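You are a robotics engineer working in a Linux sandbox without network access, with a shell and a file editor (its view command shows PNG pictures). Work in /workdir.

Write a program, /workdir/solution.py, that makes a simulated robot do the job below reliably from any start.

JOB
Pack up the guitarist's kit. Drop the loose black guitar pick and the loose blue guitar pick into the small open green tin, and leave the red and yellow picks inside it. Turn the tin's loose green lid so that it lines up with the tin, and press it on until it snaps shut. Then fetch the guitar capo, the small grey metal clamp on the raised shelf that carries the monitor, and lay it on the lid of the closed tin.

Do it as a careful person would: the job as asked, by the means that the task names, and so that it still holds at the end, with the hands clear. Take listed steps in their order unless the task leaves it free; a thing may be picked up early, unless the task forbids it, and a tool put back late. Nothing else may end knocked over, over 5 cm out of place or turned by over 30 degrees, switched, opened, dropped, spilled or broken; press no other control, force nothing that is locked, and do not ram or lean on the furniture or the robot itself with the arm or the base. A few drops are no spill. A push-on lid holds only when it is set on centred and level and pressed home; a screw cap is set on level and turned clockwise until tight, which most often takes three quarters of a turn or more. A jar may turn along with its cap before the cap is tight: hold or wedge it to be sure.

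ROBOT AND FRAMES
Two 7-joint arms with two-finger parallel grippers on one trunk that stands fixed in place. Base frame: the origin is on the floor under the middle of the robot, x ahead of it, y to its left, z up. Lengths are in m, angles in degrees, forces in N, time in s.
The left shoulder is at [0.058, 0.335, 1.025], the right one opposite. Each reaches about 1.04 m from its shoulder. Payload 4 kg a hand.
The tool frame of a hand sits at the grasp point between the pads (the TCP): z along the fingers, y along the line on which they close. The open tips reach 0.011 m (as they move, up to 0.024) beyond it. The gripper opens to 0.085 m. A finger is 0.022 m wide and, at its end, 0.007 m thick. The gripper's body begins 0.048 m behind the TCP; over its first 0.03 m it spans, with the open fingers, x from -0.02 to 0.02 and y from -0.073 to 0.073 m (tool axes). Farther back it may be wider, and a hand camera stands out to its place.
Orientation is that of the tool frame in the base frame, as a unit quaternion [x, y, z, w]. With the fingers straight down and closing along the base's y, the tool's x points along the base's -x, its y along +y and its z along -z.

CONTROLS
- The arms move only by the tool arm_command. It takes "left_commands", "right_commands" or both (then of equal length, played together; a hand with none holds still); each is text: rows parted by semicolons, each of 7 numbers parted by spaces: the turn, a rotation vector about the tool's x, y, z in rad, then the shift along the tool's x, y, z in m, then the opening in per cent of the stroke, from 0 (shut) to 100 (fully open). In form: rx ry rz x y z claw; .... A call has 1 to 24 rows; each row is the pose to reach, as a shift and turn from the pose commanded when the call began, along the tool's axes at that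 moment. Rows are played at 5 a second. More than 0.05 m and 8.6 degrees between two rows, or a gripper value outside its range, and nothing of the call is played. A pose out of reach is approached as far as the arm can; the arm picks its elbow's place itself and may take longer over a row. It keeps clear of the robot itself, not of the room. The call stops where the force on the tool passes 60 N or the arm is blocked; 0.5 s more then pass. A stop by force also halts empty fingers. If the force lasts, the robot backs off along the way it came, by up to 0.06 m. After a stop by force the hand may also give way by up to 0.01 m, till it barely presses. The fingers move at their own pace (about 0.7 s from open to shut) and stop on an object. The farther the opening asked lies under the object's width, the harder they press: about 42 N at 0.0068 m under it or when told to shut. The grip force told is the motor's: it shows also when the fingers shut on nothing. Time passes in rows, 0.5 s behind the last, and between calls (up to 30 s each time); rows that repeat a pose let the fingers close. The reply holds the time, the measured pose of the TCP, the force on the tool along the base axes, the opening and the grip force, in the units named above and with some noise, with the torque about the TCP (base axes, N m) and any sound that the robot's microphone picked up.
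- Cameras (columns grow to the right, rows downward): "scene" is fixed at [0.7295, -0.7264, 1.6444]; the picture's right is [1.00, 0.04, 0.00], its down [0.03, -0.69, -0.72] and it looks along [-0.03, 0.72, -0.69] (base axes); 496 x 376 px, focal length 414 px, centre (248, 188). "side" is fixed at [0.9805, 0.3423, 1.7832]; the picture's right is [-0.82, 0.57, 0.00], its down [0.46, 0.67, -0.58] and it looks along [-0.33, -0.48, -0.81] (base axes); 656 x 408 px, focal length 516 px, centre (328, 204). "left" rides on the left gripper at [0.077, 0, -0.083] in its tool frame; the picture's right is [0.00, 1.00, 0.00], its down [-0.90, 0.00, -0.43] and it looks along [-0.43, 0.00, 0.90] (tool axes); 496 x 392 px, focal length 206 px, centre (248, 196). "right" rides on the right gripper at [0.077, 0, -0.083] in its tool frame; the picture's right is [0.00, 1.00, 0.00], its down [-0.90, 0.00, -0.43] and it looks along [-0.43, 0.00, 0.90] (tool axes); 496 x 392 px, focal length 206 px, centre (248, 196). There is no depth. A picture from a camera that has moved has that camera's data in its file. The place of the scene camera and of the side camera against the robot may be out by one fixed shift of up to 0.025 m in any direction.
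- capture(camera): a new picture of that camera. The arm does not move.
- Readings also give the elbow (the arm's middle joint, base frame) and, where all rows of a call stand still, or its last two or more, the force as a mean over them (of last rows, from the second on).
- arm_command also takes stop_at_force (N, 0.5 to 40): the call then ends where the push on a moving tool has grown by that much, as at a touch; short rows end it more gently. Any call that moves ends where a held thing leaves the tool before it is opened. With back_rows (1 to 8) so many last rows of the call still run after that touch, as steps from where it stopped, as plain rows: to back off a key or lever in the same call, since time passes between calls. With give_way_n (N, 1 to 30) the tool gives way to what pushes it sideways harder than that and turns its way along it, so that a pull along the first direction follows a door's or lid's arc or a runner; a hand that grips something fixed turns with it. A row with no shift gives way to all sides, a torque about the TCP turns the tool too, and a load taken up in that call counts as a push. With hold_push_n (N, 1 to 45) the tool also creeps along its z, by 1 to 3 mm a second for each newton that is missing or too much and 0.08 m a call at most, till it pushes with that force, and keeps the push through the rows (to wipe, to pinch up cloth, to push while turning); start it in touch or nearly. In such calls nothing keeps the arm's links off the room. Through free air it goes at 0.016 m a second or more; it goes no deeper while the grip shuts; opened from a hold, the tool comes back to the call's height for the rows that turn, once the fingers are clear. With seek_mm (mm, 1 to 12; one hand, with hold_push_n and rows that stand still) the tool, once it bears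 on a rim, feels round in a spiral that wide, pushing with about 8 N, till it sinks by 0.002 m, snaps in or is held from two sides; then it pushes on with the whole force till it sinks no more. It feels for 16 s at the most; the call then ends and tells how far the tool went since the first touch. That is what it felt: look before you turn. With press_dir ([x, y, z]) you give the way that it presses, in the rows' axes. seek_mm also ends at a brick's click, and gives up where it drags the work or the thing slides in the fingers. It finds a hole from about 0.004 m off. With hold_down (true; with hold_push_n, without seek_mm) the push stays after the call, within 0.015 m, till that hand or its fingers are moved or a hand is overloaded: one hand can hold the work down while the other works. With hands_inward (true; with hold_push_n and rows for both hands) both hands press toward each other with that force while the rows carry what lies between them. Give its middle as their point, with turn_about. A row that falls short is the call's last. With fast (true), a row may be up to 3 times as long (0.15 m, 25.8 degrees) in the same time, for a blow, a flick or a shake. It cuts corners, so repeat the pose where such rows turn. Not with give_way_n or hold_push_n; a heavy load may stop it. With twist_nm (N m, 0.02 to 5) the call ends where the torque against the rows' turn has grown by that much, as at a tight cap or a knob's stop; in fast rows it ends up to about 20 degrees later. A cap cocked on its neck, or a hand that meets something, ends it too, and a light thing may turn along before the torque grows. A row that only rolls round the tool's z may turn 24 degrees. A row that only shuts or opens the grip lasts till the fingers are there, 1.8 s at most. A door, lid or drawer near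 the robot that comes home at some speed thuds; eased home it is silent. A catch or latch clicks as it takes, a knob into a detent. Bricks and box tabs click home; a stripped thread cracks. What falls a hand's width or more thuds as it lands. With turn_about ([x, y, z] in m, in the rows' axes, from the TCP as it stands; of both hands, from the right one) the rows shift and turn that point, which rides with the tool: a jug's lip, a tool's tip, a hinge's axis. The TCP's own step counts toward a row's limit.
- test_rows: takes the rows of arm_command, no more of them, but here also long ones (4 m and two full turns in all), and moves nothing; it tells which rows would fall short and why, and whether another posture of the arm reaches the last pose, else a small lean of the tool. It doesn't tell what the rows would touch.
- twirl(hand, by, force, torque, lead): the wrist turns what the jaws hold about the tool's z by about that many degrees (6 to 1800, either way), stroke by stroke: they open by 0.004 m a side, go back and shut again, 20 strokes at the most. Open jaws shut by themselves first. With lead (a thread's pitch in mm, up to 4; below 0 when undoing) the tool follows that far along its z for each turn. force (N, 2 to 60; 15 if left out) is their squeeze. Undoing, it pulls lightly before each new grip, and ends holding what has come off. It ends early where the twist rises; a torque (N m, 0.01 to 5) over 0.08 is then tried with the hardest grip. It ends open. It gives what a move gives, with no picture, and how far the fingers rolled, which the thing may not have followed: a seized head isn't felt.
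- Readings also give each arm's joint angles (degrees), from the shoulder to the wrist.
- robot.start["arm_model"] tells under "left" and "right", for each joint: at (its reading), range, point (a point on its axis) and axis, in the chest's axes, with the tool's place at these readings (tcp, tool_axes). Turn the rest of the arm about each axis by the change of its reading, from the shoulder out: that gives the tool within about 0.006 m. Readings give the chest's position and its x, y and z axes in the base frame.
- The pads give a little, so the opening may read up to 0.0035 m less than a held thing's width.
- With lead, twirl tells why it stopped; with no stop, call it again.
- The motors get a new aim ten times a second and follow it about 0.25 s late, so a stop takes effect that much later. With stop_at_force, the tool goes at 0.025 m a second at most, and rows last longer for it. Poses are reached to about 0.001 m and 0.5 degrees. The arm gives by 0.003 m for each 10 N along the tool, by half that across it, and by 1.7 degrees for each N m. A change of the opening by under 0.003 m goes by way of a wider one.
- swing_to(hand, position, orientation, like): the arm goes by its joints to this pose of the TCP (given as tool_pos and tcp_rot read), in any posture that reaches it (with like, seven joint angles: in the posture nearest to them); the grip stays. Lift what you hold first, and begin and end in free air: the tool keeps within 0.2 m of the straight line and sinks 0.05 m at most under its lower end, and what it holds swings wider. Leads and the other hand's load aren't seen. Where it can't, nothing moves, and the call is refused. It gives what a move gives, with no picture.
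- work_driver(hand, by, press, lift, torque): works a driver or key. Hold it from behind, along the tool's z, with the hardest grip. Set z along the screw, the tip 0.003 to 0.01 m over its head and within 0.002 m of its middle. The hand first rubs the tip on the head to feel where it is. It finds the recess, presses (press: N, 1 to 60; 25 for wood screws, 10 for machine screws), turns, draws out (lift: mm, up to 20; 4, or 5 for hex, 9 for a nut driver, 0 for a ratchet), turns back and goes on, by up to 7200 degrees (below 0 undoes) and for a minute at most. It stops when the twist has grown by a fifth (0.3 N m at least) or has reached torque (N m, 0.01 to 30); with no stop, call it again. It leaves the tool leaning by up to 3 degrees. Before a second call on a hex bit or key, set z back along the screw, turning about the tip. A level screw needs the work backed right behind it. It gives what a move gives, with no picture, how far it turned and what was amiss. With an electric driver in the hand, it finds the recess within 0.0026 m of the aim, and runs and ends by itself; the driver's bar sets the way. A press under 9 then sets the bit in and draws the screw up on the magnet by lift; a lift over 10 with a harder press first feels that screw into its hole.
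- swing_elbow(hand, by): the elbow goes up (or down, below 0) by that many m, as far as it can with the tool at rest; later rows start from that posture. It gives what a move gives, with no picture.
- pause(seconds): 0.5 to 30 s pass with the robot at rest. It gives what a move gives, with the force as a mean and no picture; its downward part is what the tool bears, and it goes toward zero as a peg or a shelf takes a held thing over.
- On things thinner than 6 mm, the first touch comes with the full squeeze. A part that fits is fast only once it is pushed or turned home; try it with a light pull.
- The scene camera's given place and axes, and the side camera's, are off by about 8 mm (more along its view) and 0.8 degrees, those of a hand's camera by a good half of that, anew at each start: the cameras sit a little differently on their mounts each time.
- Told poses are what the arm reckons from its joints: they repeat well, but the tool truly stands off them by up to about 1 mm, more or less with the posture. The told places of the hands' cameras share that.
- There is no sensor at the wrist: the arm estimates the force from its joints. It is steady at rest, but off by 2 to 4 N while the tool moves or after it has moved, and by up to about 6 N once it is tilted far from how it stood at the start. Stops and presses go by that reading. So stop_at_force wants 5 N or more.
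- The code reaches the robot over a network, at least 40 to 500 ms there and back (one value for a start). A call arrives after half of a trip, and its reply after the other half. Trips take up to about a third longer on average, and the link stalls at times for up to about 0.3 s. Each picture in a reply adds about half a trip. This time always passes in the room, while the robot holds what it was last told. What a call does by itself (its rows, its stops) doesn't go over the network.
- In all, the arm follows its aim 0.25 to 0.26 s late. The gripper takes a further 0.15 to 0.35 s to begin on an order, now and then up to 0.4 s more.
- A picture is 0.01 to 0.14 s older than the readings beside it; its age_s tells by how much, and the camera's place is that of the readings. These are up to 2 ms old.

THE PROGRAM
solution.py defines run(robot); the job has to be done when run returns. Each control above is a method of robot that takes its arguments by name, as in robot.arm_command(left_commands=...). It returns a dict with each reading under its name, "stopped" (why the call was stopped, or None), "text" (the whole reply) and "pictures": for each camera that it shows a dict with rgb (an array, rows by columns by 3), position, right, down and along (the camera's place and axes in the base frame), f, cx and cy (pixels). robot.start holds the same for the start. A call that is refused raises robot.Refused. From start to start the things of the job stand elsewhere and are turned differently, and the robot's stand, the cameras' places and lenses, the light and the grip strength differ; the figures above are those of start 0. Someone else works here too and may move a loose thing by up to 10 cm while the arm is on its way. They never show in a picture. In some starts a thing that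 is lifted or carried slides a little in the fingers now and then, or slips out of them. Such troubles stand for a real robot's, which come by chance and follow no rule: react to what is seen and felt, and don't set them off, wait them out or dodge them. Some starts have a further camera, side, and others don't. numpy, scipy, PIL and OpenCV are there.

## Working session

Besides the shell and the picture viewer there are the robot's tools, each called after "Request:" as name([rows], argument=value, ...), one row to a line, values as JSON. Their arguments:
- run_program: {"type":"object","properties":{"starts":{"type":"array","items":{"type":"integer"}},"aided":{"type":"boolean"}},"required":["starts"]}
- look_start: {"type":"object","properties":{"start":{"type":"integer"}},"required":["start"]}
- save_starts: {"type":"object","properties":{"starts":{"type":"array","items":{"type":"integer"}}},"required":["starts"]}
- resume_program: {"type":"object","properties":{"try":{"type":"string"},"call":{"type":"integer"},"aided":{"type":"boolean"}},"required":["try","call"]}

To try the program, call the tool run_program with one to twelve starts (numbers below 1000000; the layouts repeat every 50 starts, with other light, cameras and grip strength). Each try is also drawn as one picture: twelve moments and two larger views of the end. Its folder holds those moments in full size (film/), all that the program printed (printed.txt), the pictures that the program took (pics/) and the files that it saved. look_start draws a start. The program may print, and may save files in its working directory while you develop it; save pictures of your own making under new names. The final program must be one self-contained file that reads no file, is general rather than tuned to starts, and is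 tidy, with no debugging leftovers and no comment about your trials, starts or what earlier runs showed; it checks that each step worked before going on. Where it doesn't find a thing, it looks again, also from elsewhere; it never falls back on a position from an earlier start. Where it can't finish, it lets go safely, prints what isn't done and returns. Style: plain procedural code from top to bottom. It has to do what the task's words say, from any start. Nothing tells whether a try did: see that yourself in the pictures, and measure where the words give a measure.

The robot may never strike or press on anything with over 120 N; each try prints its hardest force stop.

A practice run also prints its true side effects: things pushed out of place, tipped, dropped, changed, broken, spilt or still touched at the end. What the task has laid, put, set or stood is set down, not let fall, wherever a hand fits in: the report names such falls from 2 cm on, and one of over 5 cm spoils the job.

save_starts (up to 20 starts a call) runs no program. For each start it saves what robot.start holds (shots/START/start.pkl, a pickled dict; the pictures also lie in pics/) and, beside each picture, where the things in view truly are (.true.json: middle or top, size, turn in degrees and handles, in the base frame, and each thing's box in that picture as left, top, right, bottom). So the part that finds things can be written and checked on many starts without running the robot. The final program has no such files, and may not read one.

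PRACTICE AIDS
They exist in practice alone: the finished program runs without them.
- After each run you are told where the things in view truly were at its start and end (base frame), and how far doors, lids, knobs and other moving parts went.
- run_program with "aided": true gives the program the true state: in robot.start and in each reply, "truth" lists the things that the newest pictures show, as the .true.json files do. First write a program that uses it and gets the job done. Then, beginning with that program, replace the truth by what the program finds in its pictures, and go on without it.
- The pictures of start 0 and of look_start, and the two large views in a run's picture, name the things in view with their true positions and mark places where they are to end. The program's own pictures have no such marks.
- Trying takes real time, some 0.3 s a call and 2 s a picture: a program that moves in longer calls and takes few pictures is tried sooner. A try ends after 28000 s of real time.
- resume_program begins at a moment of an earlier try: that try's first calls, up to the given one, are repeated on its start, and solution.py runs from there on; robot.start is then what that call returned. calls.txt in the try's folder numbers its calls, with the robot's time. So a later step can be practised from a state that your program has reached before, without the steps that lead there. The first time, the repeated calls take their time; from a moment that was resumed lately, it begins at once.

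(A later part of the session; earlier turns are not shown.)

```bash
cd /workdir; wc -l motion.py seeing.py job.py fake.py; cat job.py
```

```text
  303 motion.py
  320 seeing.py
  686 job.py
   25 fake.py
 1334 total

# ---------------------------------------------------------------- looking

def snapshot(hand):
    reply = state['robot'].capture(camera=hand)
    state['truth'] = reply.get('truth')#DEBUG
    log_view(hand, reply['pictures'][hand], reply)#DEBUG
    return make_view(reply['pictures'][hand], tool_pose(hand), float(read(hand, 'finger_gap')))


def look(hand):
    return corrected(snapshot(hand), state[hand]['mount'], state[hand]['cast'])


def note(views):
    """Records where these views show the boxes and the loose picks; returns the names seen."""
    found = []
    for view in views:
        sightings = find_boxes(view)
        if state['loose']:
            sightings += find_picks(view, DESK + PICK_HEIGHT, WORK_AREA, 0.7)
        found += [(min(quality, 1.5) - apart(place, view['tool'][0]), name, place) for quality, name, place in sightings]
    seen = {name: best(found, name) for name in ('tin', state['cover']) if best(found, name) is not None}
    state['places'].update(seen)
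    taken = state['keyboard'] + [(place, TIN) for name, place in state['places'].items() if name == 'tin']
    on_desk = [sighting for sighting in found if all(outside(sighting[2], *box) > 0 for box in taken)]
    seen.update({name: best(on_desk, name) for name in state['loose'] if best(on_desk, name) is not None})
    state['places'].update(seen)
    report(seen)#DEBUG
    return list(seen)


def survey():
    """Looks over the desk with both hands, which also shows how each camera sits on its hand and how it tints."""
    views = []
    for hand in SHOULDER:
        own = []
        for x, y, az, lean in LOOKOUTS[:6]:
            if hand_for(y) == hand:
                travel(hand, np.array([x, y, LOOKOUT_HEIGHT]), az, lean, FULL_GAP)
                own.append(snapshot(hand))
        mount = fit_mount(own)
        cast = fit_cast([corrected(view, mount, 0) for view in own])
        state[hand].update(mount=mount, cast=cast)
        say('MOUNT', hand, mount, cast)#DEBUG
        views += [corrected(view, mount, cast) for view in own]
    state['keyboard'] = find_keyboard(views)
    note(views)
    say('KEYBOARD', state['keyboard'])#DEBUG


def hand_for(y):
    return 'left' if y > 0.1 else 'right'


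def lookouts(near):
    """Views of the desk from one lookout after another, the nearest first."""
    for x, y, az, lean in sorted(LOOKOUTS, key=lambda spot: apart((spot[0] + 0.1, spot[1]), near)):
        travel(hand_for(y), np.array([x, y, LOOKOUT_HEIGHT]), az, lean, FULL_GAP)
        yield look(hand_for(y))


def search(name):
    """Looks for a thing that isn't where it was thought to be; tells whether it was found."""
    say('SEARCH', name)#DEBUG
    near = state['places'].pop(name, (0.7, 0.1))
    return any(name in note([view]) for view in lookouts(near))


def known(name):
    return name in state['places'] or search(name)


def moved(place, before, period):
    return apart(place, before) > 0.008 or abs(place[2] - before[2]) > 0.01 or abs(wrap(place[3] - before[3], period)) > 10


def refit(view, name):
    """Measures a thing anew at its known place, even if dim or half hidden; tells whether it is there."""
    known_place = state['places'][name]
    if name in state['loose']:
        found = find_picks(view, known_place[2], around(known_place, 0.03), 0.3)
        found = [pick for pick in found if pick[1] == name and not moved(pick[2], known_place, 360)]
    else:
        found = fit_box(view, name, known_place, (0.01, 0.01, 0, 6), (0.002, 0.002, 1, 2), 0.35)
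    state['places'].update({name: place for _, _, place in found})
    report({name: place for _, _, place in found})#DEBUG
    return bool(found)


# ---------------------------------------------------------------- picks

def pinch_pose(pick, way, flip, lean):
    """TCP and heading that put the fingertips' low corners on the desk at both ends of a pinch."""
    turn, width, forward, left = PINCHES[way]
    az = pick[3] + turn + flip
    middle = pick[:3] + forward * unit(pick[3]) + left * unit(pick[3] + 90) - PICK_HEIGHT * UP
    return middle - PICK_HEIGHT / np.tan(np.radians(2 * lean)) * unit(az) - toe(az, lean, width + 0.007), az


def plan_pinch(name, misses):
    """The hand, way, side and lean that reach the pick with most room; ways that missed cost more."""
    pick = state['places'][name]
    options = []
    for hand in SHOULDER:
        for way in range(len(PINCHES)):
            for flip in (-90, 90):
                for lean in (17, 23, 29, 35, 42, 49):
                    pos, az = pinch_pose(pick, way, flip, lean)
                    if reachable(hand, pos + 0.03 * UP, az, lean):
                        cost = (crowding(pos, az, lean, PINCHES[way][1] + 0.007, name) + 1.4 * (way > 0) + lean / 60
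                                + abs(wrap(az - bearing(hand, pos))) / 120 + 0.2 * state[hand]['parked']
                                + 0.25 * misses.count((hand, way, flip)))
                        options.append((cost, hand, way, flip, lean))
    return min(options)[1:] if options else None


def holds_pick(hand):
    return read(hand, 'finger_force') > 0.45


def topple(hand, pos):
    """Lays a pick flat that may have landed on its edge, where it hardly shows from above."""
    move(hand, pos + 0.012 * UP, gap=0.036, stop_at_force=8)
    for gap in (0.012, 0.036):
        move(hand, gap=gap, hold=2)


def pinch(name, plan, misses):
    """One try at lifting a pick by its rim; tells whether the hand holds it."""
    hand, way, flip, lean = plan
    expected, width = state['places'][name], PINCHES[way][1]
    pos, az = pinch_pose(expected, way, flip, lean)
    travel(hand, pos + 0.03 * UP, az, lean, 0.05)
    view = look(hand)
    if name not in note([view]) and not refit(view, name):
        if misses:
            topple(hand, pos)
        misses.append((hand, way, flip))
        search(name)
        return False
    if moved(state['places'][name], expected, 360):
        return False
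    pos, az = pinch_pose(state['places'][name], way, flip, lean)
    # After misses the aim varies, in case the camera is off.
    pos = aim(hand, pos) + (0, 0, -0.001, 0.001, -0.002)[len(misses) % 5] * unit(az)
    move(hand, pos + 0.015 * UP, az, gap=width + 0.007, stop_at_force=8)
    if feel_down(hand, pos - 0.009 * UP) < 0.012:
        # A light squeeze holds the thin rim; a hard one rides over it.
        rise(hand, -0.0015, gap=width - (0.0015, 0.0019, 0.0012)[len(misses) % 3], hold=2)
        rise(hand, 0.01, step=0.004)
        say('PINCH', name, plan, holds_pick(hand))#DEBUG
        if holds_pick(hand):
            return True
    misses.append((hand, way, flip))
    move(hand, gap=width + 0.007, hold=1)
    return False


def over_tin(hand, z):
    """A pose with the fingertips over the middle of the tin, as near to the present lean as reach allows."""
    tin = state['places']['tin']
    az = bearing(hand, tin)
    for lean in np.arange(state[hand]['lean'], 62, 3):
        pos = at_height(tin, z) - toe(az, lean, 0.024)
        if reachable(hand, pos + 0.02 * UP, az, lean):
            break
    return pos, az, lean


def bring_to_tin(hand):
    """Carries the held pick low to the tin and down into it; tells whether it got there."""
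    rise(hand, 0.022, step=0.01)
    for _ in range(4):
        expected = state['places']['tin']
        avoid = state['keyboard'] + [(place, LID) for name, place in state['places'].items() if name == 'lid']
        if not carry_over_desk(hand, *over_tin(hand, DESK + 0.032), holds_pick, avoid):
            break
        view = look(hand)
        if 'tin' not in note([view]) and not refit(view, 'tin'):
            carry(hand, state[hand]['pos'] - 0.06 * unit(state[hand]['az']), None, None, holds_pick)
            if 'tin' not in note([look(hand)]):
                del state['places']['tin']
                break
        elif apart(state['places']['tin'], expected) < 0.012:
            pos, az, lean = over_tin(hand, TIN_FLOOR + 0.007)
            return carry(hand, at_height(pos, state[hand]['pos'][2]), az, lean, holds_pick) and feel_down(hand, pos) < 0.008
    set_aside(hand, holds_pick)
    return False


def seen_in_tin(view, name):
    found = find_picks(view, TIN_FLOOR + 0.003, around(state['places']['tin'], 0.045), 0.38)
    say('INTIN', [(round(float(q), 2), n) for q, n, _ in found])#DEBUG
    return any(colour == name and outside(place, state['places']['tin'], TIN) < -0.01 for _, colour, place in found)


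def stow_pick(name):
    """Puts one loose pick into the tin; tells whether it is in there."""
    misses, let_go_inside = [], False
    for _ in range(30):
        if not (known('tin') and known(name)):
            return let_go_inside
        plan = plan_pinch(name, misses)
        if plan is None:
            return False
        hand = plan[0]
        if not pinch(name, plan, misses):
            continue
        let_go_inside = bring_to_tin(hand)
        say('CARRIED', name, let_go_inside)#DEBUG
        move(hand, gap=state[hand]['gap'] + 0.008, hold=2)
        lift_clear(hand, DESK + 0.075)
        move(hand, gap=0.07, hold=1)
        for view in itertools.chain([look(hand)], lookouts(read(hand, 'tool_pos'))):
            on_desk = name in note([view])
            if (let_go_inside or not on_desk) and 'tin' in state['places'] and seen_in_tin(view, name):
                return True
            if on_desk:
                break
        else:
            return let_go_inside
    return False


# ---------------------------------------------------------------- lid

def lid_pose(place, toward, lean):
    """TCP and heading for jaws that span the width of a lid lying at this place."""
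    az = facing(place, toward)
    back = min(0.008, 0.003 / np.tan(np.radians(lean)) - 0.003 * np.tan(np.radians(lean)))
    return place[:3] - (LID[2] - 0.001) * UP - back * unit(az) - toe(az, lean, LID[1]), az


def seat(tin):
    """The lid's place on a closed tin."""
    return np.array([tin[0], tin[1], CLOSED_TOP, tin[3]])


def plan_lid(tin):
    """The hand, the headings at the lid and at a tin standing here, and the lean with which both are reached."""
    lid, options = state['places']['lid'], []
    for hand, lean, flip, tin_flip in itertools.product(SHOULDER, range(12, 53, 5), (0, 180), (0, 180)):
        pos, az = lid_pose(lid, lid[3] + flip, lean)
        end, end_az = lid_pose(seat(tin), tin[3] + tin_flip, lean)
        if reachable(hand, pos + 0.035 * UP, az, lean) and reachable(hand, end + [0.007, 0, 0.02], end_az, lean):
            cost = (crowding(pos, az, lean, 0.078, 'lid') + lean / 30
                    + max(0, 0.015 - clearance(end, end_az, lean, 0.078, FURNITURE)) * 200
                    + (abs(wrap(az - bearing(hand, pos))) + abs(wrap(end_az - bearing(hand, end)))) / 200)
            options.append((cost, hand, az, end_az, lean))
    return min(options)[1:] if options else None


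def inspect(hand, name, pos, az, lean):
    """Looks at a box from a pose close to it, or else from farther off; tells whether it is where it was thought to be."""
    expected = state['places'][name]
    travel(hand, pos, az, lean, FULL_GAP)
    view = look(hand)
    if name in note([view]) or refit(view, name):
        return not moved(state['places'][name], expected, 180)
    if not search(name) or moved(state['places'][name], expected, 180):
        return False
    travel(hand, pos, az, lean, FULL_GAP)
    return True


def wall_pose(tin, side, flip, lean):
    """TCP and heading for jaws astride the end wall that lies on this side of the tin."""
    side = facing(tin, side)
    return tin[:3] + (TIN[0] / 2 - 0.001) * unit(side) - 0.009 * UP - toe(side + flip, lean, 0), side + flip


def turned(tin, turn):
    return tin + [-abs(turn) * PULL, 0, 0, turn]


def plan_turning():
    """The least turn that brings the tin's long axis within reach, and the grip on an end wall for it."""
    tin, options = state['places']['tin'], []
    for turn in (sign * size for size in range(7, 23, 3) for sign in (1, -1)):
        if abs(state['turned'] + turn) > 23 or not plan_lid(turned(tin, turn - np.copysign(4, turn))):
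            continue
        goal = turned(tin, turn)
        in_the_way = sum(max(0, 0.003 + overlap(goal, TIN, *box)) for box in state['keyboard'] + [(state['places']['lid'], LID)])
        for hand, side, flip, lean in itertools.product(SHOULDER, (tin[3], tin[3] + 180), (90, -90), range(20, 56, 5)):
            pos, az = wall_pose(tin, side, flip, lean)
            if reachable(hand, pos + 0.04 * UP, az, lean) and reachable(hand, *wall_pose(goal, side, flip, lean), lean):
                cost = abs(turn) / 10 + lean / 60 + 100 * in_the_way + crowding(pos, az, lean, 0.02, 'tin')
                options.append((cost, turn, hand, side, flip, lean))
    return min(options)[1:] if options else None


def turn_tin(turn, hand, side, flip, lean):
    """Slides the tin round on the desk by its wall."""
    pos, az = wall_pose(state['places']['tin'], side, flip, lean)
    if not inspect(hand, 'tin', pos + 0.04 * UP, az, lean):
        return
    tin = state['places']['tin']
    pos, az = wall_pose(tin, side, flip, lean)
    pos = aim(hand, pos)
    move(hand, pos + 0.03 * UP, az, gap=0.02, hold=2)
    if feel_down(hand, pos) < 0.004:
        move(hand, gap=0, hold=2)
        move(hand, *wall_pose(turned(tin, turn), side, flip, lean), step=0.003, stop_at_force=10)
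        move(hand, gap=0.016, hold=2)
    rise(hand, 0.04)
    inspect(hand, 'tin', state[hand]['pos'], state[hand]['az'], lean)
    state['turned'] += wrap(state['places'].get('tin', tin)[3] - tin[3], 180)


def holds_lid(hand):
    """Whether the jaws grip the lid; the tin is narrower."""
    return read(hand, 'finger_force') > 3 and read(hand, 'finger_gap') > 0.0635


def take_lid(hand, lid, az, lean):
    """Grips the lid across its width and lifts it; tells whether the hand holds it."""
    pos, az = lid_pose(lid, az, lean)
    pos = aim(hand, pos)
    move(hand, pos + 0.015 * UP, az, gap=0.078, stop_at_force=8)
    state['lid_handled'] = True
    if feel_down(hand, pos) > 0.005:
        return False
    move(hand, gap=0.055, hold=2)
    level = pos[2] + CLOSED_TOP + 0.02 - lid[2]
    return holds_lid(hand) and carry(hand, at_height(state[hand]['pos'], level), az, lean, holds_lid, 0.01)


def held_lid(hand, view):
    """The place of the lid in the fingers, or None."""
    az, lean = state[hand]['az'], state[hand]['lean']
    guess = [*(read(hand, 'tool_pos') - lid_pose(np.array([0, 0, 0, az]), az, lean)[0]), az]
    lid = best(fit_box(view, 'lid', guess, (0.014, 0.014, 0.008, 4), (0.002, 0.002, 0.002, 2), 0.5), 'lid')
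    report({'lid': lid})#DEBUG
    return lid


def bring_lid(hand, tin, az, lean):
    """Brings the held lid to just short of the tin; returns the lid's place if the tin is still there, else None."""
    pos, az = lid_pose(seat(tin), az, lean)
    back = next((back for back in (0.1, 0.085, 0.07) if free_desk(tin[:3] - back * unit(az))), 0.055)
< truncated lines 348-366 >
...pos'] - lid[:3]), lining_up.as_matrix() @ arm['axes']
    ahead, across = unit(az), unit(az + np.copysign(90, wrap(bearing(hand, tin) - az)))
    corner = -LID[0] / 2 * ahead - LID[1] / 2 * across - LID[2] * UP
    slope = np.cross(ahead / LID[0] + across / LID[1], UP) * 0.008
    poses = []
    for shift, up, tipped in HOOKING:
        tip = Rotation.from_rotvec(tipped * slope)
        point = at_height(tin[:3] + corner, tin[2]) + (shift * (ahead + across) + up * UP) / 1000
        poses.append((point + tip.apply(grip - corner), tip.as_matrix() @ axes))
    if not carry(hand, poses[0][0], az, arm['lean'], holds_lid, 0.02):
        return False
    play(hand, poses, stop_at_force=9)
    feel_down(hand, at_height(arm['pos'], CLOSED_TOP - 0.002 + grip[2]))
    state['places']['tin'] = tin + [*(HOOKING[-1][0] - 1) * (ahead + across) / 1000, 0]
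    return holds_lid(hand)


def let_go(hand):
    move(hand, gap=min(FULL_GAP, read(hand, 'finger_gap') + 0.016), hold=2)
    lift_clear(hand, DESK + 0.07)


def set_aside(hand, holds):
    """Lays what the hand still holds on the nearest free part of the desk, and lifts the hand away."""
    arm = state[hand]
    boxes = [place for name, place in state['places'].items() if name not in state['loose']]
    spots = [spot for spot in desk_grid(arm['pos'][2]) if free_desk(spot) and all(apart(spot, box) > 0.125 for box in boxes)
             and reachable(hand, spot, arm['az'], arm['lean'])]
    if holds(hand) and spots:
        carry(hand, min(spots, key=lambda spot: apart(spot, arm['pos'])), None, None, holds)
    if holds(hand):
        feel_down(hand, at_height(arm['pos'], DESK))
    let_go(hand)


def press_lid(hand):
    """Presses the seated lid home with the shut fingertips on its middle."""
    az, lean = state[hand]['az'], state[hand]['lean']
    pos = seat(state['places']['tin'])[:3] - toe(az, lean, 0)
    move(hand, gap=0, hold=2)
    move(hand, aim(hand, pos) + 0.012 * UP, az, lean, stop_at_force=8)
    feel_down(hand, at_height(state[hand]['pos'], pos[2] - 0.002))
    for push in (25, 38):
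        if not state['snapped']:
            move(hand, hold=7, hold_push_n=push, press_dir=(state[hand]['axes'].T @ -UP).tolist())
    # A push leaves the commanded pose deeper than the measured one, by an amount that only shows in free air.
    rise(hand, 0.05, hold=2)
    adopt(hand, *tool_pose(hand))


def put_lid_on(hand, lid_az, tin_az, lean):
    """One try at closing the tin. A lid that lies or leans on the tin is only laid on the desk again."""
    lid, tin = state['places']['lid'], state['places']['tin']
    flat = lid[2] < DESK + LID[2] + 0.004 and overlap(lid, LID, tin, TIN) < 0.005 and apart(lid, tin) > 0.03
    pos, az = lid_pose(seat(tin), tin_az, lean)
    # Measured from the pose in which the lid will go on, the camera's errors cancel.
    if flat and not inspect(hand, 'tin', pos + 0.018 * UP, az, lean):
        return
    pos, az = lid_pose(lid, lid_az, lean)
    if not inspect(hand, 'lid', pos + 0.035 * UP, az, lean):
        return
    lid, tin = state['places']['lid'], state['places']['tin']
    if not flat and apart(lid, tin) > 0.03:
        lid = lid + [*(0.015 * unit(facing(lid, heading_to(tin, lid))) - 0.008 * UP), 0]
    lid = bring_lid(hand, tin, tin_az, lean) if take_lid(hand, lid, lid_az, lean) and flat else None
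    if lid is not None and seat_lid(hand, lid, tin):
        move(hand, gap=0.078, hold=2)
        rise(hand, 0.03)
        if not state['snapped']:
            press_lid(hand)
        say('SNAP', state['snapped'])#DEBUG
    else:
        set_aside(hand, holds_lid)
    if not state['snapped']:
        state['places']['lid'] = state[hand]['pos']
        search('lid')


def close_tin():
    """Puts the lid on the tin and presses it home; tells whether it snapped and is seen shut."""
    state['snapped'] = False
    for _ in range(12):
        if not (known('lid') and known('tin')):
            return False
        plan = plan_lid(state['places']['tin'])
        say('LID', plan)#DEBUG
        if plan is None:
            turning = plan_turning()
            say('NUDGE', turning)#DEBUG
            if turning is None:
                return False
            turn_tin(*turning)
            continue
        put_lid_on(*plan)
        if state['snapped']:
            hand, _, az, lean = plan
            state.update(cover='closed tin', places={'closed tin': seat(state['places']['tin'])})
            pos, az = lid_pose(state['places']['closed tin'], az, lean)
            inspect(hand, 'closed tin', pos + 0.03 * UP, az, lean)
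            return 'closed tin' in state['places']
    return False


# ---------------------------------------------------------------- capo

def capo_pose(capo, flip, lean):
    """TCP and heading for jaws that span the length of the capo's bar or, a quarter turn on, the capo's width."""
    az = capo[3] + flip
    middle, span = (-CAPO_MIDDLE, BAR[0]) if flip % 180 == 0 else (-0.0025, CAPO_WIDTH)
    pos = capo[:3] - (BAR[2] - 0.002) * UP + middle * unit(capo[3]) - toe(az, lean, span)
    while min(clearance(pos, az, lean, gap, state['keyboard']) for gap in (span, FULL_GAP)) < 0.002:
        pos = pos + 0.001 * UP
    return pos, az


def holds_capo(hand):
    return read(hand, 'finger_force') > 3 and read(hand, 'finger_gap') > 0.035


def capo_on(lid, heading):
    return np.array([lid[0], lid[1], CLOSED_TOP + BAR[2], heading])


def plan_laying(hand, flip, lean):
    """Cost and heading at which this grip lays the capo on the lid, lengthwise if reach allows; or None."""
    lid, options = state['places']['closed tin'], []
    for heading in range(-180, 180, 10):
        pos, az = capo_pose(capo_on(lid, heading), flip, lean)
        if reachable(hand, pos + 0.035 * UP, az, lean):
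            cost = abs(wrap(heading + 90 - lid[3], 180)) / 100 + (wrap(az - bearing(hand, pos)) / 50) ** 2
            options.append((cost + max(0, 0.015 - clearance(pos, az, lean, FULL_GAP, FURNITURE)) * 200, heading))
    return min(options) if options else None


def turns_over(flip, lean):
    return flip % 180 == 90 and lean == TURNING_OVER[0]


def plan_capo(capo, misses):
    """The hand, side and lean with which the capo can be both lifted and laid on the lid; grips that missed cost more."""
    options = []
    leans = (55, 62) if capo[2] > SHELF else (20, 30, 40, 50, 58)
    for hand, flip, lean in itertools.product(SHOULDER, (0, 90, 180, 270), leans):
        pos, az = capo_pose(capo, flip, lean)
        laying = reachable(hand, pos + 0.03 * UP, az, lean) and plan_laying(hand, flip, lean)
        if laying:
            cost = (crowding(pos, az, lean, FULL_GAP, None) + abs(wrap(az - bearing(hand, pos))) / 120 + laying[0] / 3
                    + (lean > 55) + 1.5 * misses.count(flip) + 4 * (not capo[4] and not turns_over(flip, lean)))
            options.append((cost, hand, flip, lean))
    return min(options)[1:] if options else None


def capo_on_shelf(view):
    return best(find_capo(view, SHELF + BAR[2], SHELF_AREA), 'capo')


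def capo_below(view, area):
    """The place of a capo that lies on the closed tin or, within an area, on the desk or the keyboard; or None."""
    found = find_capo(view, CLOSED_TOP + BAR[2], around(state['places']['closed tin'], 0.04)) + find_capo(view, DESK + BAR[2], area)
    found += [sighting for sighting in find_capo(view, KEYS + BAR[2], area) if on_keys(sighting[2], 0.01)]
    return best([sighting for sighting in found if sum(apart(sighting[2], place) < 0.015 for place in state['no_capo']) < 2], 'capo')


def capo_near(view, expected):
    """The capo's place in a close view, or None. Just where it is expected a dim sighting will do, unless keys may fake it."""
    capo = capo_on_shelf(view) if expected[2] > SHELF else capo_below(view, around(expected, 0.12))
    if capo is not None or on_keys(expected, 0.01):
        return capo
    return best([dim for dim in find_capo(view, expected[2], around(expected, 0.07), 1.25) if apart(dim[2], expected) < 0.012], 'capo')


def search_capo(near):
    """Looks for the capo round a point: on the shelf if the point is that high, then on the desk."""
    say('SEARCH capo', near)#DEBUG
    if near[2] > SHELF:
        for x, y in SHELF_LOOKOUTS:
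            travel('right', np.array([x, y, SHELF + 0.085]), 0, 55, FULL_GAP)
            capo = capo_on_shelf(look('right'))
            if capo is not None:
                return capo
    for view in lookouts(near):
        capo = capo_below(view, WHOLE_DESK)
        if capo is not None:
            return capo
    return None


def take_capo(capo, plan, misses):
    """Grips the capo and lifts it. Returns the place at which it was last seen, or None, and whether it is held."""
    hand, flip, lean = plan
    pos, az = capo_pose(capo, flip, lean)
    travel(hand, pos + 0.03 * UP - 0.015 * unit(az), az, lean, FULL_GAP)
    seen = capo_near(look(hand), capo)
    report({'capo': seen})#DEBUG
    if seen is None:
        state['no_capo'].append(capo)
    elif moved(seen, capo, 360):
        return seen, False
    else:
        pos, az = capo_pose(seen, flip, lean)
        pos = aim(hand, pos)
        move(hand, pos + 0.022 * UP, az, stop_at_force=8)
        if feel_down(hand, pos) < 0.006:
            move(hand, gap=0.055 if flip % 180 == 0 else 0.03, hold=2)
            if carry(hand, state[hand]['pos'] + 0.012 * UP, az, lean, holds_capo, 0.005):
                return seen, True
        move(hand, gap=FULL_GAP, hold=2)
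        rise(hand, 0.025)
    misses.append(flip)
    return seen, False


def bring_capo(hand, flip, lean):
    """Carries the held capo to the closed tin and lowers it onto the lid; tells whether it rests there."""
    arm = state[hand]
    level = capo_pose(capo_on((0, 0), 0), flip, lean)[0][2] + 0.028
    if arm['pos'][2] > SHELF and not carry(hand, np.array([0.84, *arm['pos'][1:]]), 0, lean, holds_capo):
        return False
    if not carry(hand, at_height(arm['pos'], level), None, lean, holds_capo):
        return False
    for _ in range(4):
        expected, laying = state['places']['closed tin'], plan_laying(hand, flip, lean)
        if laying is None:
            return False
        pos, az = capo_pose(capo_on(expected, laying[1]), flip, lean)
        if not carry_over_desk(hand, at_height(pos - 0.1 * unit(az), level), az, lean, holds_capo, state['keyboard']):
            return False
        view = look(hand)
        if 'closed tin' not in note([view]) and not refit(view, 'closed tin'):
            carry(hand, arm['pos'] - 0.07 * unit(az), az, lean, holds_capo)
            if 'closed tin' not in note([look(hand)]):
                return False
        if apart(state['places']['closed tin'], expected) < 0.012:
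            pos = pos + at_height(state['places']['closed tin'] - expected, 0)
            if not carry(hand, at_height(pos, level), az, lean, holds_capo):
                return False
            # A drooping capo touches early and is levelled by the next push.
            for _ in range(3):
                if feel_down(hand, pos - 0.006 * UP) < 0.01:
                    break
            return holds_capo(hand)
    return False


def turn_over(hand, flip, lean):
    """Takes the overturned capo to where there is room; if the grip allows, stands it on end and tips it right side up."""
    arm, options = state[hand], []
    for spot, az in itertools.product(desk_grid(DESK + 0.085), range(-120, 121, 30)):
        room = spot[0] > 0.59 and not on_keys(spot, 0.09) and apart(spot, state['places']['closed tin']) > 0.15
        if room and all(reachable(hand, spot, az, each) for each in (lean, *TURNING_OVER)):
            cost = sum(crowding(spot - 0.04 * UP, az, each, FULL_GAP, None) for each in TURNING_OVER)
            options.append((cost + apart(spot, arm['pos']) + abs(abs(az - bearing(hand, spot)) - 80) / 100, spot, az))
    if options:
        _, spot, az = min(options, key=lambda option: option[0])
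        say('TURN OVER', spot, az)#DEBUG
        last_lean = TURNING_OVER[1] if turns_over(flip, lean) else lean
        way = (at_height(arm['pos'], spot[2]), None, lean), (spot, az, lean), (spot, az, last_lean)
        if all(carry(hand, *pose, holds_capo) for pose in way):
            feel_down(hand, at_height(spot, DESK + 0.01))
            move(hand, gap=FULL_GAP, hold=2)


def lay_capo():
    """Fetches the capo and lays it on the lid; tells whether it is seen lying there."""
    capo, misses = search_capo(np.array([0.9, -0.3, SHELF + BAR[2]])), []
    for _ in range(16):
        plan = None if capo is None else plan_capo(capo, misses)
        say('CAPO', capo, plan)#DEBUG
        if plan is None:
            return False
        hand = plan[0]
        capo, held = take_capo(capo, plan, misses)
        laid = held and capo[4] and bring_capo(*plan)
        if held: say('LAID', laid)#DEBUG
        if laid:
            let_go(hand)
            capo = capo_near(look(hand), capo_on(state['places']['closed tin'], 0))
        elif held:
            if not capo[4]:
                turn_over(*plan)
            tin_missed = capo[4] and holds_capo(hand)
            set_aside(hand, holds_capo)
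            capo = search_capo(read(hand, 'tool_pos'))
            if tin_missed and not search('closed tin'):
                return False
        if capo is None:
            capo = search_capo(read(hand, 'tool_pos'))
        report({'capo': capo})#DEBUG
        lid = state['places']['closed tin']
        if laid and capo is not None and capo[4] and capo[2] > CLOSED_TOP and apart(capo, lid) < 0.016:
            return True
    return False


# ---------------------------------------------------------------- the job

def pack(todo):
    """Takes the steps in their order, and strikes each off the list once it is seen to be done."""
    survey()
    for name in ('black', 'blue'):
        if stow_pick(name):
            state['loose'].remove(name)
            state['places'].pop(name, None)
            todo.remove(f'{name} pick into the tin')
    if not state['loose'] and close_tin():
        todo.remove('lid pressed on')
        if lay_capo():
            todo.remove('capo on the lid')


def run(robot):
    state.update(robot=robot, reply=robot.start, places={}, keyboard=[], loose=['black', 'blue'],
                 cover='lid', lid_handled=False, snapped=False, turned=0, no_capo=[])
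    for hand in SHOULDER:
        state[hand] = {'gap': FULL_GAP, 'parked': False}
        adopt(hand, *tool_pose(hand))
    todo = ['black pick into the tin', 'blue pick into the tin', 'lid pressed on', 'capo on the lid']
    try:
        pack(todo)
    except robot.Refused as refusal:
        print('The robot refused a call:', refusal)
        for hand in filter(holds_pick, SHOULDER):
            set_aside(hand, holds_pick)
    finally: dump()#DEBUG
    for hand in SHOULDER:
        park(hand)
    print('Not done: ' + ', '.join(todo) if todo else 'Done.')
```

```bash
cd /workdir; cat motion.py; sed -n 340,372p job.py
```

```text
"""Packs the guitarist's kit: two picks into the tin, the lid pressed on, the capo laid on top."""
import contextlib
import itertools

import cv2
import numpy as np
from scipy.spatial.transform import Rotation

# A thing's place is [x, y, z of its top, heading of its long axis]; metres and degrees.
DESK, SHELF = 0.82, 0.975
TIN = np.array([0.082, 0.062, 0.020])
LID = np.array([0.086, 0.066, 0.008])
BAR = np.array([0.070, 0.015, 0.016])
PICK_HEIGHT, TIN_FLOOR, CLOSED_TOP = 0.0012, DESK + 0.004, DESK + 0.022
CAPO_MIDDLE, CAPO_WIDTH = 0.0195, 0.048
SIZES = {'tin': TIN, 'lid': LID, 'closed tin': np.array([0.086, 0.066, 0.022]), 'black': (0.024, 0.02), 'blue': (0.024, 0.02)}
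KEYS, KEYBOARD_LENGTH = DESK + 0.009, 0.44
WORK_AREA, WHOLE_DESK, SHELF_AREA = ((0.502, 0.92), (-0.35, 0.55)), ((0.502, 0.96), (-0.55, 0.55)), ((0.93, 1.10), (-0.55, 0.05))
CELL = 0.0015
# The desk's wood in white light: greenness and blueness.
WOOD = (-0.146, -0.276)
# Ways to pinch a pick by its rim: turn from its axis, width, middle (toward the tip, to the left).
PINCHES = ((0, 0.0254, 0, 0), (66.3, 0.021, -0.00615, -0.00115), (-66.3, 0.021, -0.00615, 0.00115))
# Tall furniture round the work area (place, length and width): the rack with the shelf, the drawer unit.
FURNITURE = [(np.array([1.125, 0, SHELF, 0]), (0.40, 2.0)), (np.array([0.975, 0.63, 0.985, 0]), (0.40, 0.50))]
# Poses from which the desk is seen (x, y, heading, lean); the first six cover all of it.
LOOKOUTS = ((0.47, 0.27, 0, 25), (0.58, 0.27, 0, 25), (0.68, 0.25, 0, 30), (0.47, -0.03, 0, 25), (0.58, -0.03, 0, 25), (0.68, -0.03, 0, 30),
            (0.50, 0.40, -20, 30), (0.52, 0.12, -30, 20), (0.68, 0.12, -15, 35), (0.52, -0.18, 25, 30), (0.70, -0.22, 15, 35),
            (0.72, -0.34, -10, 35), (0.56, -0.38, 0, 25))
LOOKOUT_HEIGHT = DESK + 0.135
SHELF_LOOKOUTS = ((0.84, -0.30), (0.87, -0.16), (0.88, -0.38))
# How far a tin that is out of reach is pulled nearer for each degree that it is turned.
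PULL = 0.0015
# The leans at which an overturned capo is gripped and let go again.
TURNING_OVER = (58, -55)
# How a lid that was let go may rest (height, slopes along and across it): beside the tin, on its rim, or leaning on it.
LID_RESTS = ((0.008, (0, 0)), (0.027, (0, 0)), (0.028, (0.14, 0)), (0.028, (-0.14, 0)), (0.028, (0, 0.16)), (0.028, (0, -0.16)),
             (0.021, (0.26, 0)), (0.021, (-0.26, 0)), (0.021, (0, 0.33)), (0.021, (0, -0.33)))
# The way of the lid's low corner from the tin's: mm along both walls, mm up, and how far the lid is tipped.
HOOKING = ((-5, 10, 0), (-5, 7, 0.5), (-5, 4, 1), (-5, 0, 1), (-5, -5, 1), (-5, -5, 1), (-2, -5, 1), (1, -5, 1), (3.5, -5, 1),
           (3.7, -5, 0.8), (3.9, -5, 0.6), (4.1, -4.8, 0.4), (4.3, -4.5, 0.2), (4.5, -4.2, 0), (4.5, -4.2, 0))

SHOULDER = {'left': np.array([0.058, 0.335, 1.025]), 'right': np.array([0.058, -0.335, 1.025])}
WRIST_REACH = 0.712
# Joint angles of an arm with its elbow up and nothing twisted.
EASY_POSTURE = [0, 5, 0, 100, 0, 68, 0]
FULL_GAP = 0.085
UP = np.array([0.0, 0.0, 1.0])

state = {}


# ---------------------------------------------------------------- geometry

def unit(az):
    return np.array([np.cos(np.radians(az)), np.sin(np.radians(az)), 0.0])


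def wrap(angle, period=360):
    return (angle + period / 2) % period - period / 2


def apart(a, b):
    return np.hypot(a[0] - b[0], a[1] - b[1])


def at_height(place, z):
    return np.array([place[0], place[1], z])


def heading_to(start, end):
    return np.degrees(np.arctan2(end[1] - start[1], end[0] - start[0]))


def bearing(hand, pos):
    return heading_to(SHOULDER[hand], pos)


def frame(az, lean):
    """Tool axes with the fingers leaning toward heading az, the camera on top and the jaws level."""
    z = unit(az) * np.sin(np.radians(lean)) - UP * np.cos(np.radians(lean))
    y = unit(az - 90)
    return np.column_stack([np.cross(y, z), y, z])


def tip_length(gap):
    """How far the fingertips stand out beyond the TCP; they move on an arc."""
    return np.sqrt(0.0572 ** 2 - (gap / 2 - 0.005) ** 2) - 0.0329


def toe(az, lean, gap):
    """From the TCP to the middle between the two lowest corners of the fingertips."""
    return frame(az, lean) @ [-0.011, 0, tip_length(gap)]


def reachable(hand, pos, az, lean):
    wrist = pos - 0.31 * frame(az, lean)[:, 2]
    return np.linalg.norm(wrist - SHOULDER[hand]) < WRIST_REACH and abs(wrap(az - bearing(hand, pos))) < 140


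def hand_points(gap):
    """Points on the outside of fingers, gripper, camera and wrist, in the tool frame."""
    points = []
    for back, outs, half in ((0, (0, 0.008), 0.011), (0.008, (0, 0.008), 0.011), (0.017, (0, 0.015), 0.0135),
                             (0.028, (0, 0.018), 0.0135), (0.039, (0, 0.014, 0.028), 0.02), (0.052, (0, 0.016, 0.033), 0.02)):
        points += [(x, side * (gap / 2 + out), tip_length(gap) - back) for x in (-half, 0, half) for out in outs for side in (-1, 1)]
    points += [(x, y, -0.05) for x in (-0.02, 0.02) for y in np.linspace(-0.07, 0.07, 7)]
    points += [(x, y, z) for x, z in ((0.096, -0.072), (0.108, -0.095)) for y in (-0.022, 0.022)]
    points += [(0.08, y, z) for y in (-0.045, 0.045) for z in (-0.14, -0.18)]
    points += [0.047 * unit(a) + z * UP for a in range(0, 360, 45) for z in (-0.09, -0.14, -0.19, -0.24)]
    return np.array(points)


def clearance(pos, az, lean, gap, boxes):
    """Least distance between the hand and upright boxes; negative inside one."""
    points = pos + hand_points(gap) @ frame(az, lean).T
    least = 1.0
    for place, size in boxes:
        rel = points - place[:3]
        out = np.column_stack([abs(rel @ unit(place[3])) - size[0] / 2, abs(rel @ unit(place[3] + 90)) - size[1] / 2, rel[:, 2]])
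        least = min(least, (np.linalg.norm(np.maximum(out, 0), axis=1) + np.minimum(out.max(axis=1), 0)).min())
    return least


def crowding(pos, az, lean, gap, but):
    """Cost of coming near the furniture or any known thing except the one named."""
    things = [(place, SIZES[name]) for name, place in state['places'].items() if name != but] + state['keyboard']
    return (max(0, 0.004 - clearance(pos, az, lean, gap, things)) * 1000
            + max(0, 0.015 - clearance(pos, az, lean, gap, FURNITURE)) * 200)


def outside(points, place, size):
    """How far points (x, y) lie outside a thing's footprint; negative inside."""
    rel = np.asarray(points)[..., :2] - place[:2]
    return np.maximum(abs(rel @ unit(place[3])[:2]) - size[0] / 2, abs(rel @ unit(place[3] + 90)[:2]) - size[1] / 2)


def overlap(place, size, other, other_size):
    """How far one thing's outline reaches into another's footprint; negative if they are apart."""
    edge = place[:2] + rectangle(size)[:, 0] @ np.array([unit(place[3])[:2], unit(place[3] + 90)[:2]])
    return -outside(edge, other, other_size).min()


def desk_grid(z):
    return [np.array([x, y, z]) for x in np.arange(0.54, 0.85, 0.03) for y in np.arange(-0.32, 0.42, 0.03)]


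def on_keys(point, margin):
    return any(outside(point, *box) < margin for box in state['keyboard'])


def free_desk(point):
    """Whether a thing let go over this point would lie on the desk, beside the keyboard."""
    return point[0] > WORK_AREA[0][0] + 0.015 and not on_keys(point, 0.03)


def facing(place, az):
    """The direction of a thing's long axis that is nearest to az."""
    return az + wrap(place[3] - az, 180)


def around(place, reach):
    return (place[0] - reach, place[0] + reach), (place[1] - reach, place[1] + reach)


# ---------------------------------------------------------------- arms

def read(hand, what):
    return np.array(state['reply'][f'{hand}_{what}'])


def tool_pose(hand):
    return read(hand, 'tool_pos'), Rotation.from_quat(read(hand, 'tcp_rot')).as_matrix()


def adopt(hand, pos, axes):
    """Takes this as the pose that the hand was last told."""
    az = np.degrees(np.arctan2(axes[0, 1], -axes[1, 1]))
    lean = np.degrees(np.arctan2(axes[:, 2] @ unit(az), -axes[2, 2]))
    state[hand].update(pos=pos, axes=axes, lean=lean, az=bearing(hand, pos) + wrap(az - bearing(hand, pos)))


def play(hand, poses, **options):
    """Leads a hand through poses (position, axes); tells whether it got to the last one."""
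    arm = state[hand]
    for first in range(0, len(poses), 24):
        part = poses[first:first + 24]
        rows = [[*Rotation.from_matrix(arm['axes'].T @ axes).as_rotvec(), *(arm['axes'].T @ (pos - arm['pos'])),
                 min(100, arm['gap'] / 0.000851)] for pos, axes in part]
        text = ';'.join(' '.join(f'{value:.5f}' for value in row) for row in rows)
        state['reply'] = state['robot'].arm_command(**{f'{hand}_commands': text}, **options)
        trace(hand, part[-1], options)#DEBUG
        state['snapped'] |= 'snap' in state['reply']['text']
        pos, axes = tool_pose(hand)
        astray = np.linalg.norm(pos - part[-1][0]) > 0.012 or np.linalg.norm(axes - part[-1][1]) > 0.1
        if state['reply']['stopped'] or astray or 'hold_push_n' in options:
            if astray and not state['reply']['stopped']: say('ASTRAY')#DEBUG
            adopt(hand, pos, axes)
            return False
        adopt(hand, *part[-1])
    return True


def move(hand, pos=None, az=None, lean=None, gap=None, step=0.04, hold=0, **options):
    """Goes straight to a pose, of which what is left out stays; tells whether it got there."""
    arm = state[hand]
    start = np.array([*arm['pos'], arm['az'], arm['lean']])
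    goal = np.array([*(arm['pos'] if pos is None else pos), arm['az'] if az is None else az, arm['lean'] if lean is None else lean])
    goal[3] = bearing(hand, goal) + wrap(goal[3] - bearing(hand, goal))
    arm['gap'] = arm['gap'] if gap is None else gap
    change = goal - start
    count = int(np.ceil(max(0.5, np.linalg.norm(change[:3]) / step, np.linalg.norm(change[3:]) / 7.5)))
    way = [start + change * min(1, (i + 1) / count) for i in range(count + hold)]
    return play(hand, [(pose[:3], frame(*pose[3:])) for pose in way], **options)


def aim(hand, pos):
    """The pose to command so that the hand, with its present offset, ends over pos."""
    return pos + at_height(state[hand]['pos'] - read(hand, 'tool_pos'), 0)


def rise(hand, by, **options):
    return move(hand, state[hand]['pos'] + by * UP, **options)


def lift_clear(hand, z):
    """Raises an empty hand to at least this height."""
    for _ in range(2):
        if state[hand]['pos'][2] < z - 0.002:
            move(hand, at_height(state[hand]['pos'], z))


def feel_down(hand, pos, **options):
    """Sinks slowly toward pos until it touches; returns how far above pos it ended."""
    move(hand, pos, step=0.003, stop_at_force=5, **options)
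    return read(hand, 'tool_pos')[2] - pos[2]


def twist(hand):
    """How far the joints that turn the arm about itself have wound up; the last one may go farther."""
    return (abs(read(hand, 'joint angles')[::2]) - [0, 0, 0, 55]).max()


def unwind(hand):
    """Swings the arm into an easy posture with the hand staying where it is."""
    arm = state[hand]
    with contextlib.suppress(state['robot'].Refused):
        state['reply'] = state['robot'].swing_to(hand=hand, position=arm['pos'].tolist(), like=EASY_POSTURE,
                                                 orientation=Rotation.from_matrix(arm['axes']).as_quat().tolist())
        say('UNWIND', hand, state['reply']['stopped'], read(hand, 'joint angles'))#DEBUG
        if state['reply']['stopped']:
            adopt(hand, *tool_pose(hand))


def park(hand):
    if not state[hand]['parked']:
        lift_clear(hand, DESK + 0.08)
        move(hand, [0.40, 0.46 if hand == 'left' else -0.46, 1.10], 0, 15)
        state[hand]['parked'] = True
        if twist(hand) > 50:
            unwind(hand)


def travel(hand, pos, az, lean, gap):
    """Brings an empty hand to a pose over the desk, with the other arm out of the way; anew if the arm winds up."""
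    park('right' if hand == 'left' else 'left')
    arm = state[hand]
    for again in (False, True):
        if again:
            park(hand)
        arm['parked'] = False
        if apart(arm['pos'], pos) > 0.03 or abs(wrap(arm['az'] - az)) > 25:
            lift_clear(hand, DESK + 0.07)
            if pos[2] < DESK + 0.07:
                move(hand, at_height(pos, DESK + 0.07), az, lean, gap)
        move(hand, pos, az, lean, gap, hold=1)
        if twist(hand) < 95:
            break


def carry(hand, pos, az, lean, holds, step=0.025):
    """Moves a held thing to a pose, going on after a stop while it is still held; tells whether it got there."""
    for _ in range(4):
        if move(hand, pos, az, lean, step=step, hold=1) or not holds(hand):
            return holds(hand)
    return False


def carry_over_desk(hand, pos, az, lean, holds, avoid):
    """Carries a thing at a level, by a way round the things to avoid where the straight one crosses them."""
    arm = state[hand]
    start, options = arm['pos'], []
    for via in [(start + pos) / 2] + desk_grid(pos[2]):
        way = np.concatenate([np.linspace(start, via, 20), np.linspace(via, pos, 20)])
        lengths = np.linalg.norm(np.diff(way, axis=0), axis=1)
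        over = sum(lengths[outside(way[1:], place, size) < 0.025].sum() for place, size in avoid)
        share = lengths[:19].sum() / max(lengths.sum(), 0.001)
        turn = wrap(arm['az'] - bearing(hand, start)) * (1 - share) + wrap(az - bearing(hand, pos)) * share
        pose = via, bearing(hand, via) + turn, arm['lean'] + share * (lean - arm['lean'])
        if not options or reachable(hand, *pose):
            options.append((lengths.sum() + 8 * over + 0.02 * bool(options), pose))
    detour = min(options, key=lambda option: option[0])
    return (detour is options[0] or carry(hand, *detour[1], holds)) and carry(hand, pos, az, lean, holds)
    pos, az = lid_pose(seat(tin), az, lean)
    back = next((back for back in (0.1, 0.085, 0.07) if free_desk(tin[:3] - back * unit(az))), 0.055)
    if not carry_over_desk(hand, pos + 0.02 * UP - back * unit(az), az, lean, holds_lid, state['keyboard']):
        return None
    view = look(hand)
    lid = held_lid(hand, view)
    if lid is None:
        return None
    hide(view, to_pixels(view, rectangle(LID), lid[None]))
    if fit_box(view, 'tin', tin, (0.003, 0.003, 0, 2), (0.0015, 0.0015, 1, 1), 0.35):
        return lid
    seen = 'tin' in note([view]) or refit(view, 'tin')
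    return lid if seen and not moved(state['places']['tin'], tin, 180) else None


def seat_lid(hand, lid, tin):
    """Puts the held lid on: tipped, it hooks a corner over the tin's, draws the tin into line and comes level."""
    arm = state[hand]
    az = facing(tin, arm['az'])
    lining_up = Rotation.from_rotvec(np.radians(wrap(tin[3] - lid[3], 180)) * UP)
    grip, axes = lining_up.apply(arm['pos'] - lid[:3]), lining_up.as_matrix() @ arm['axes']
    ahead, across = unit(az), unit(az + np.copysign(90, wrap(bearing(hand, tin) - az)))
    corner = -LID[0] / 2 * ahead - LID[1] / 2 * across - LID[2] * UP
    slope = np.cross(ahead / LID[0] + across / LID[1], UP) * 0.008
    poses = []
    for shift, up, tipped in HOOKING:
        tip = Rotation.from_rotvec(tipped * slope)
        point = at_height(tin[:3] + corner, tin[2]) + (shift * (ahead + across) + up * UP) / 1000
        poses.append((point + tip.apply(grip - corner), tip.as_matrix() @ axes))
    if not carry(hand, poses[0][0], az, arm['lean'], holds_lid, 0.02):
        return False
    play(hand, poses, stop_at_force=9)
    feel_down(hand, at_height(arm['pos'], CLOSED_TOP - 0.002 + grip[2]))
```

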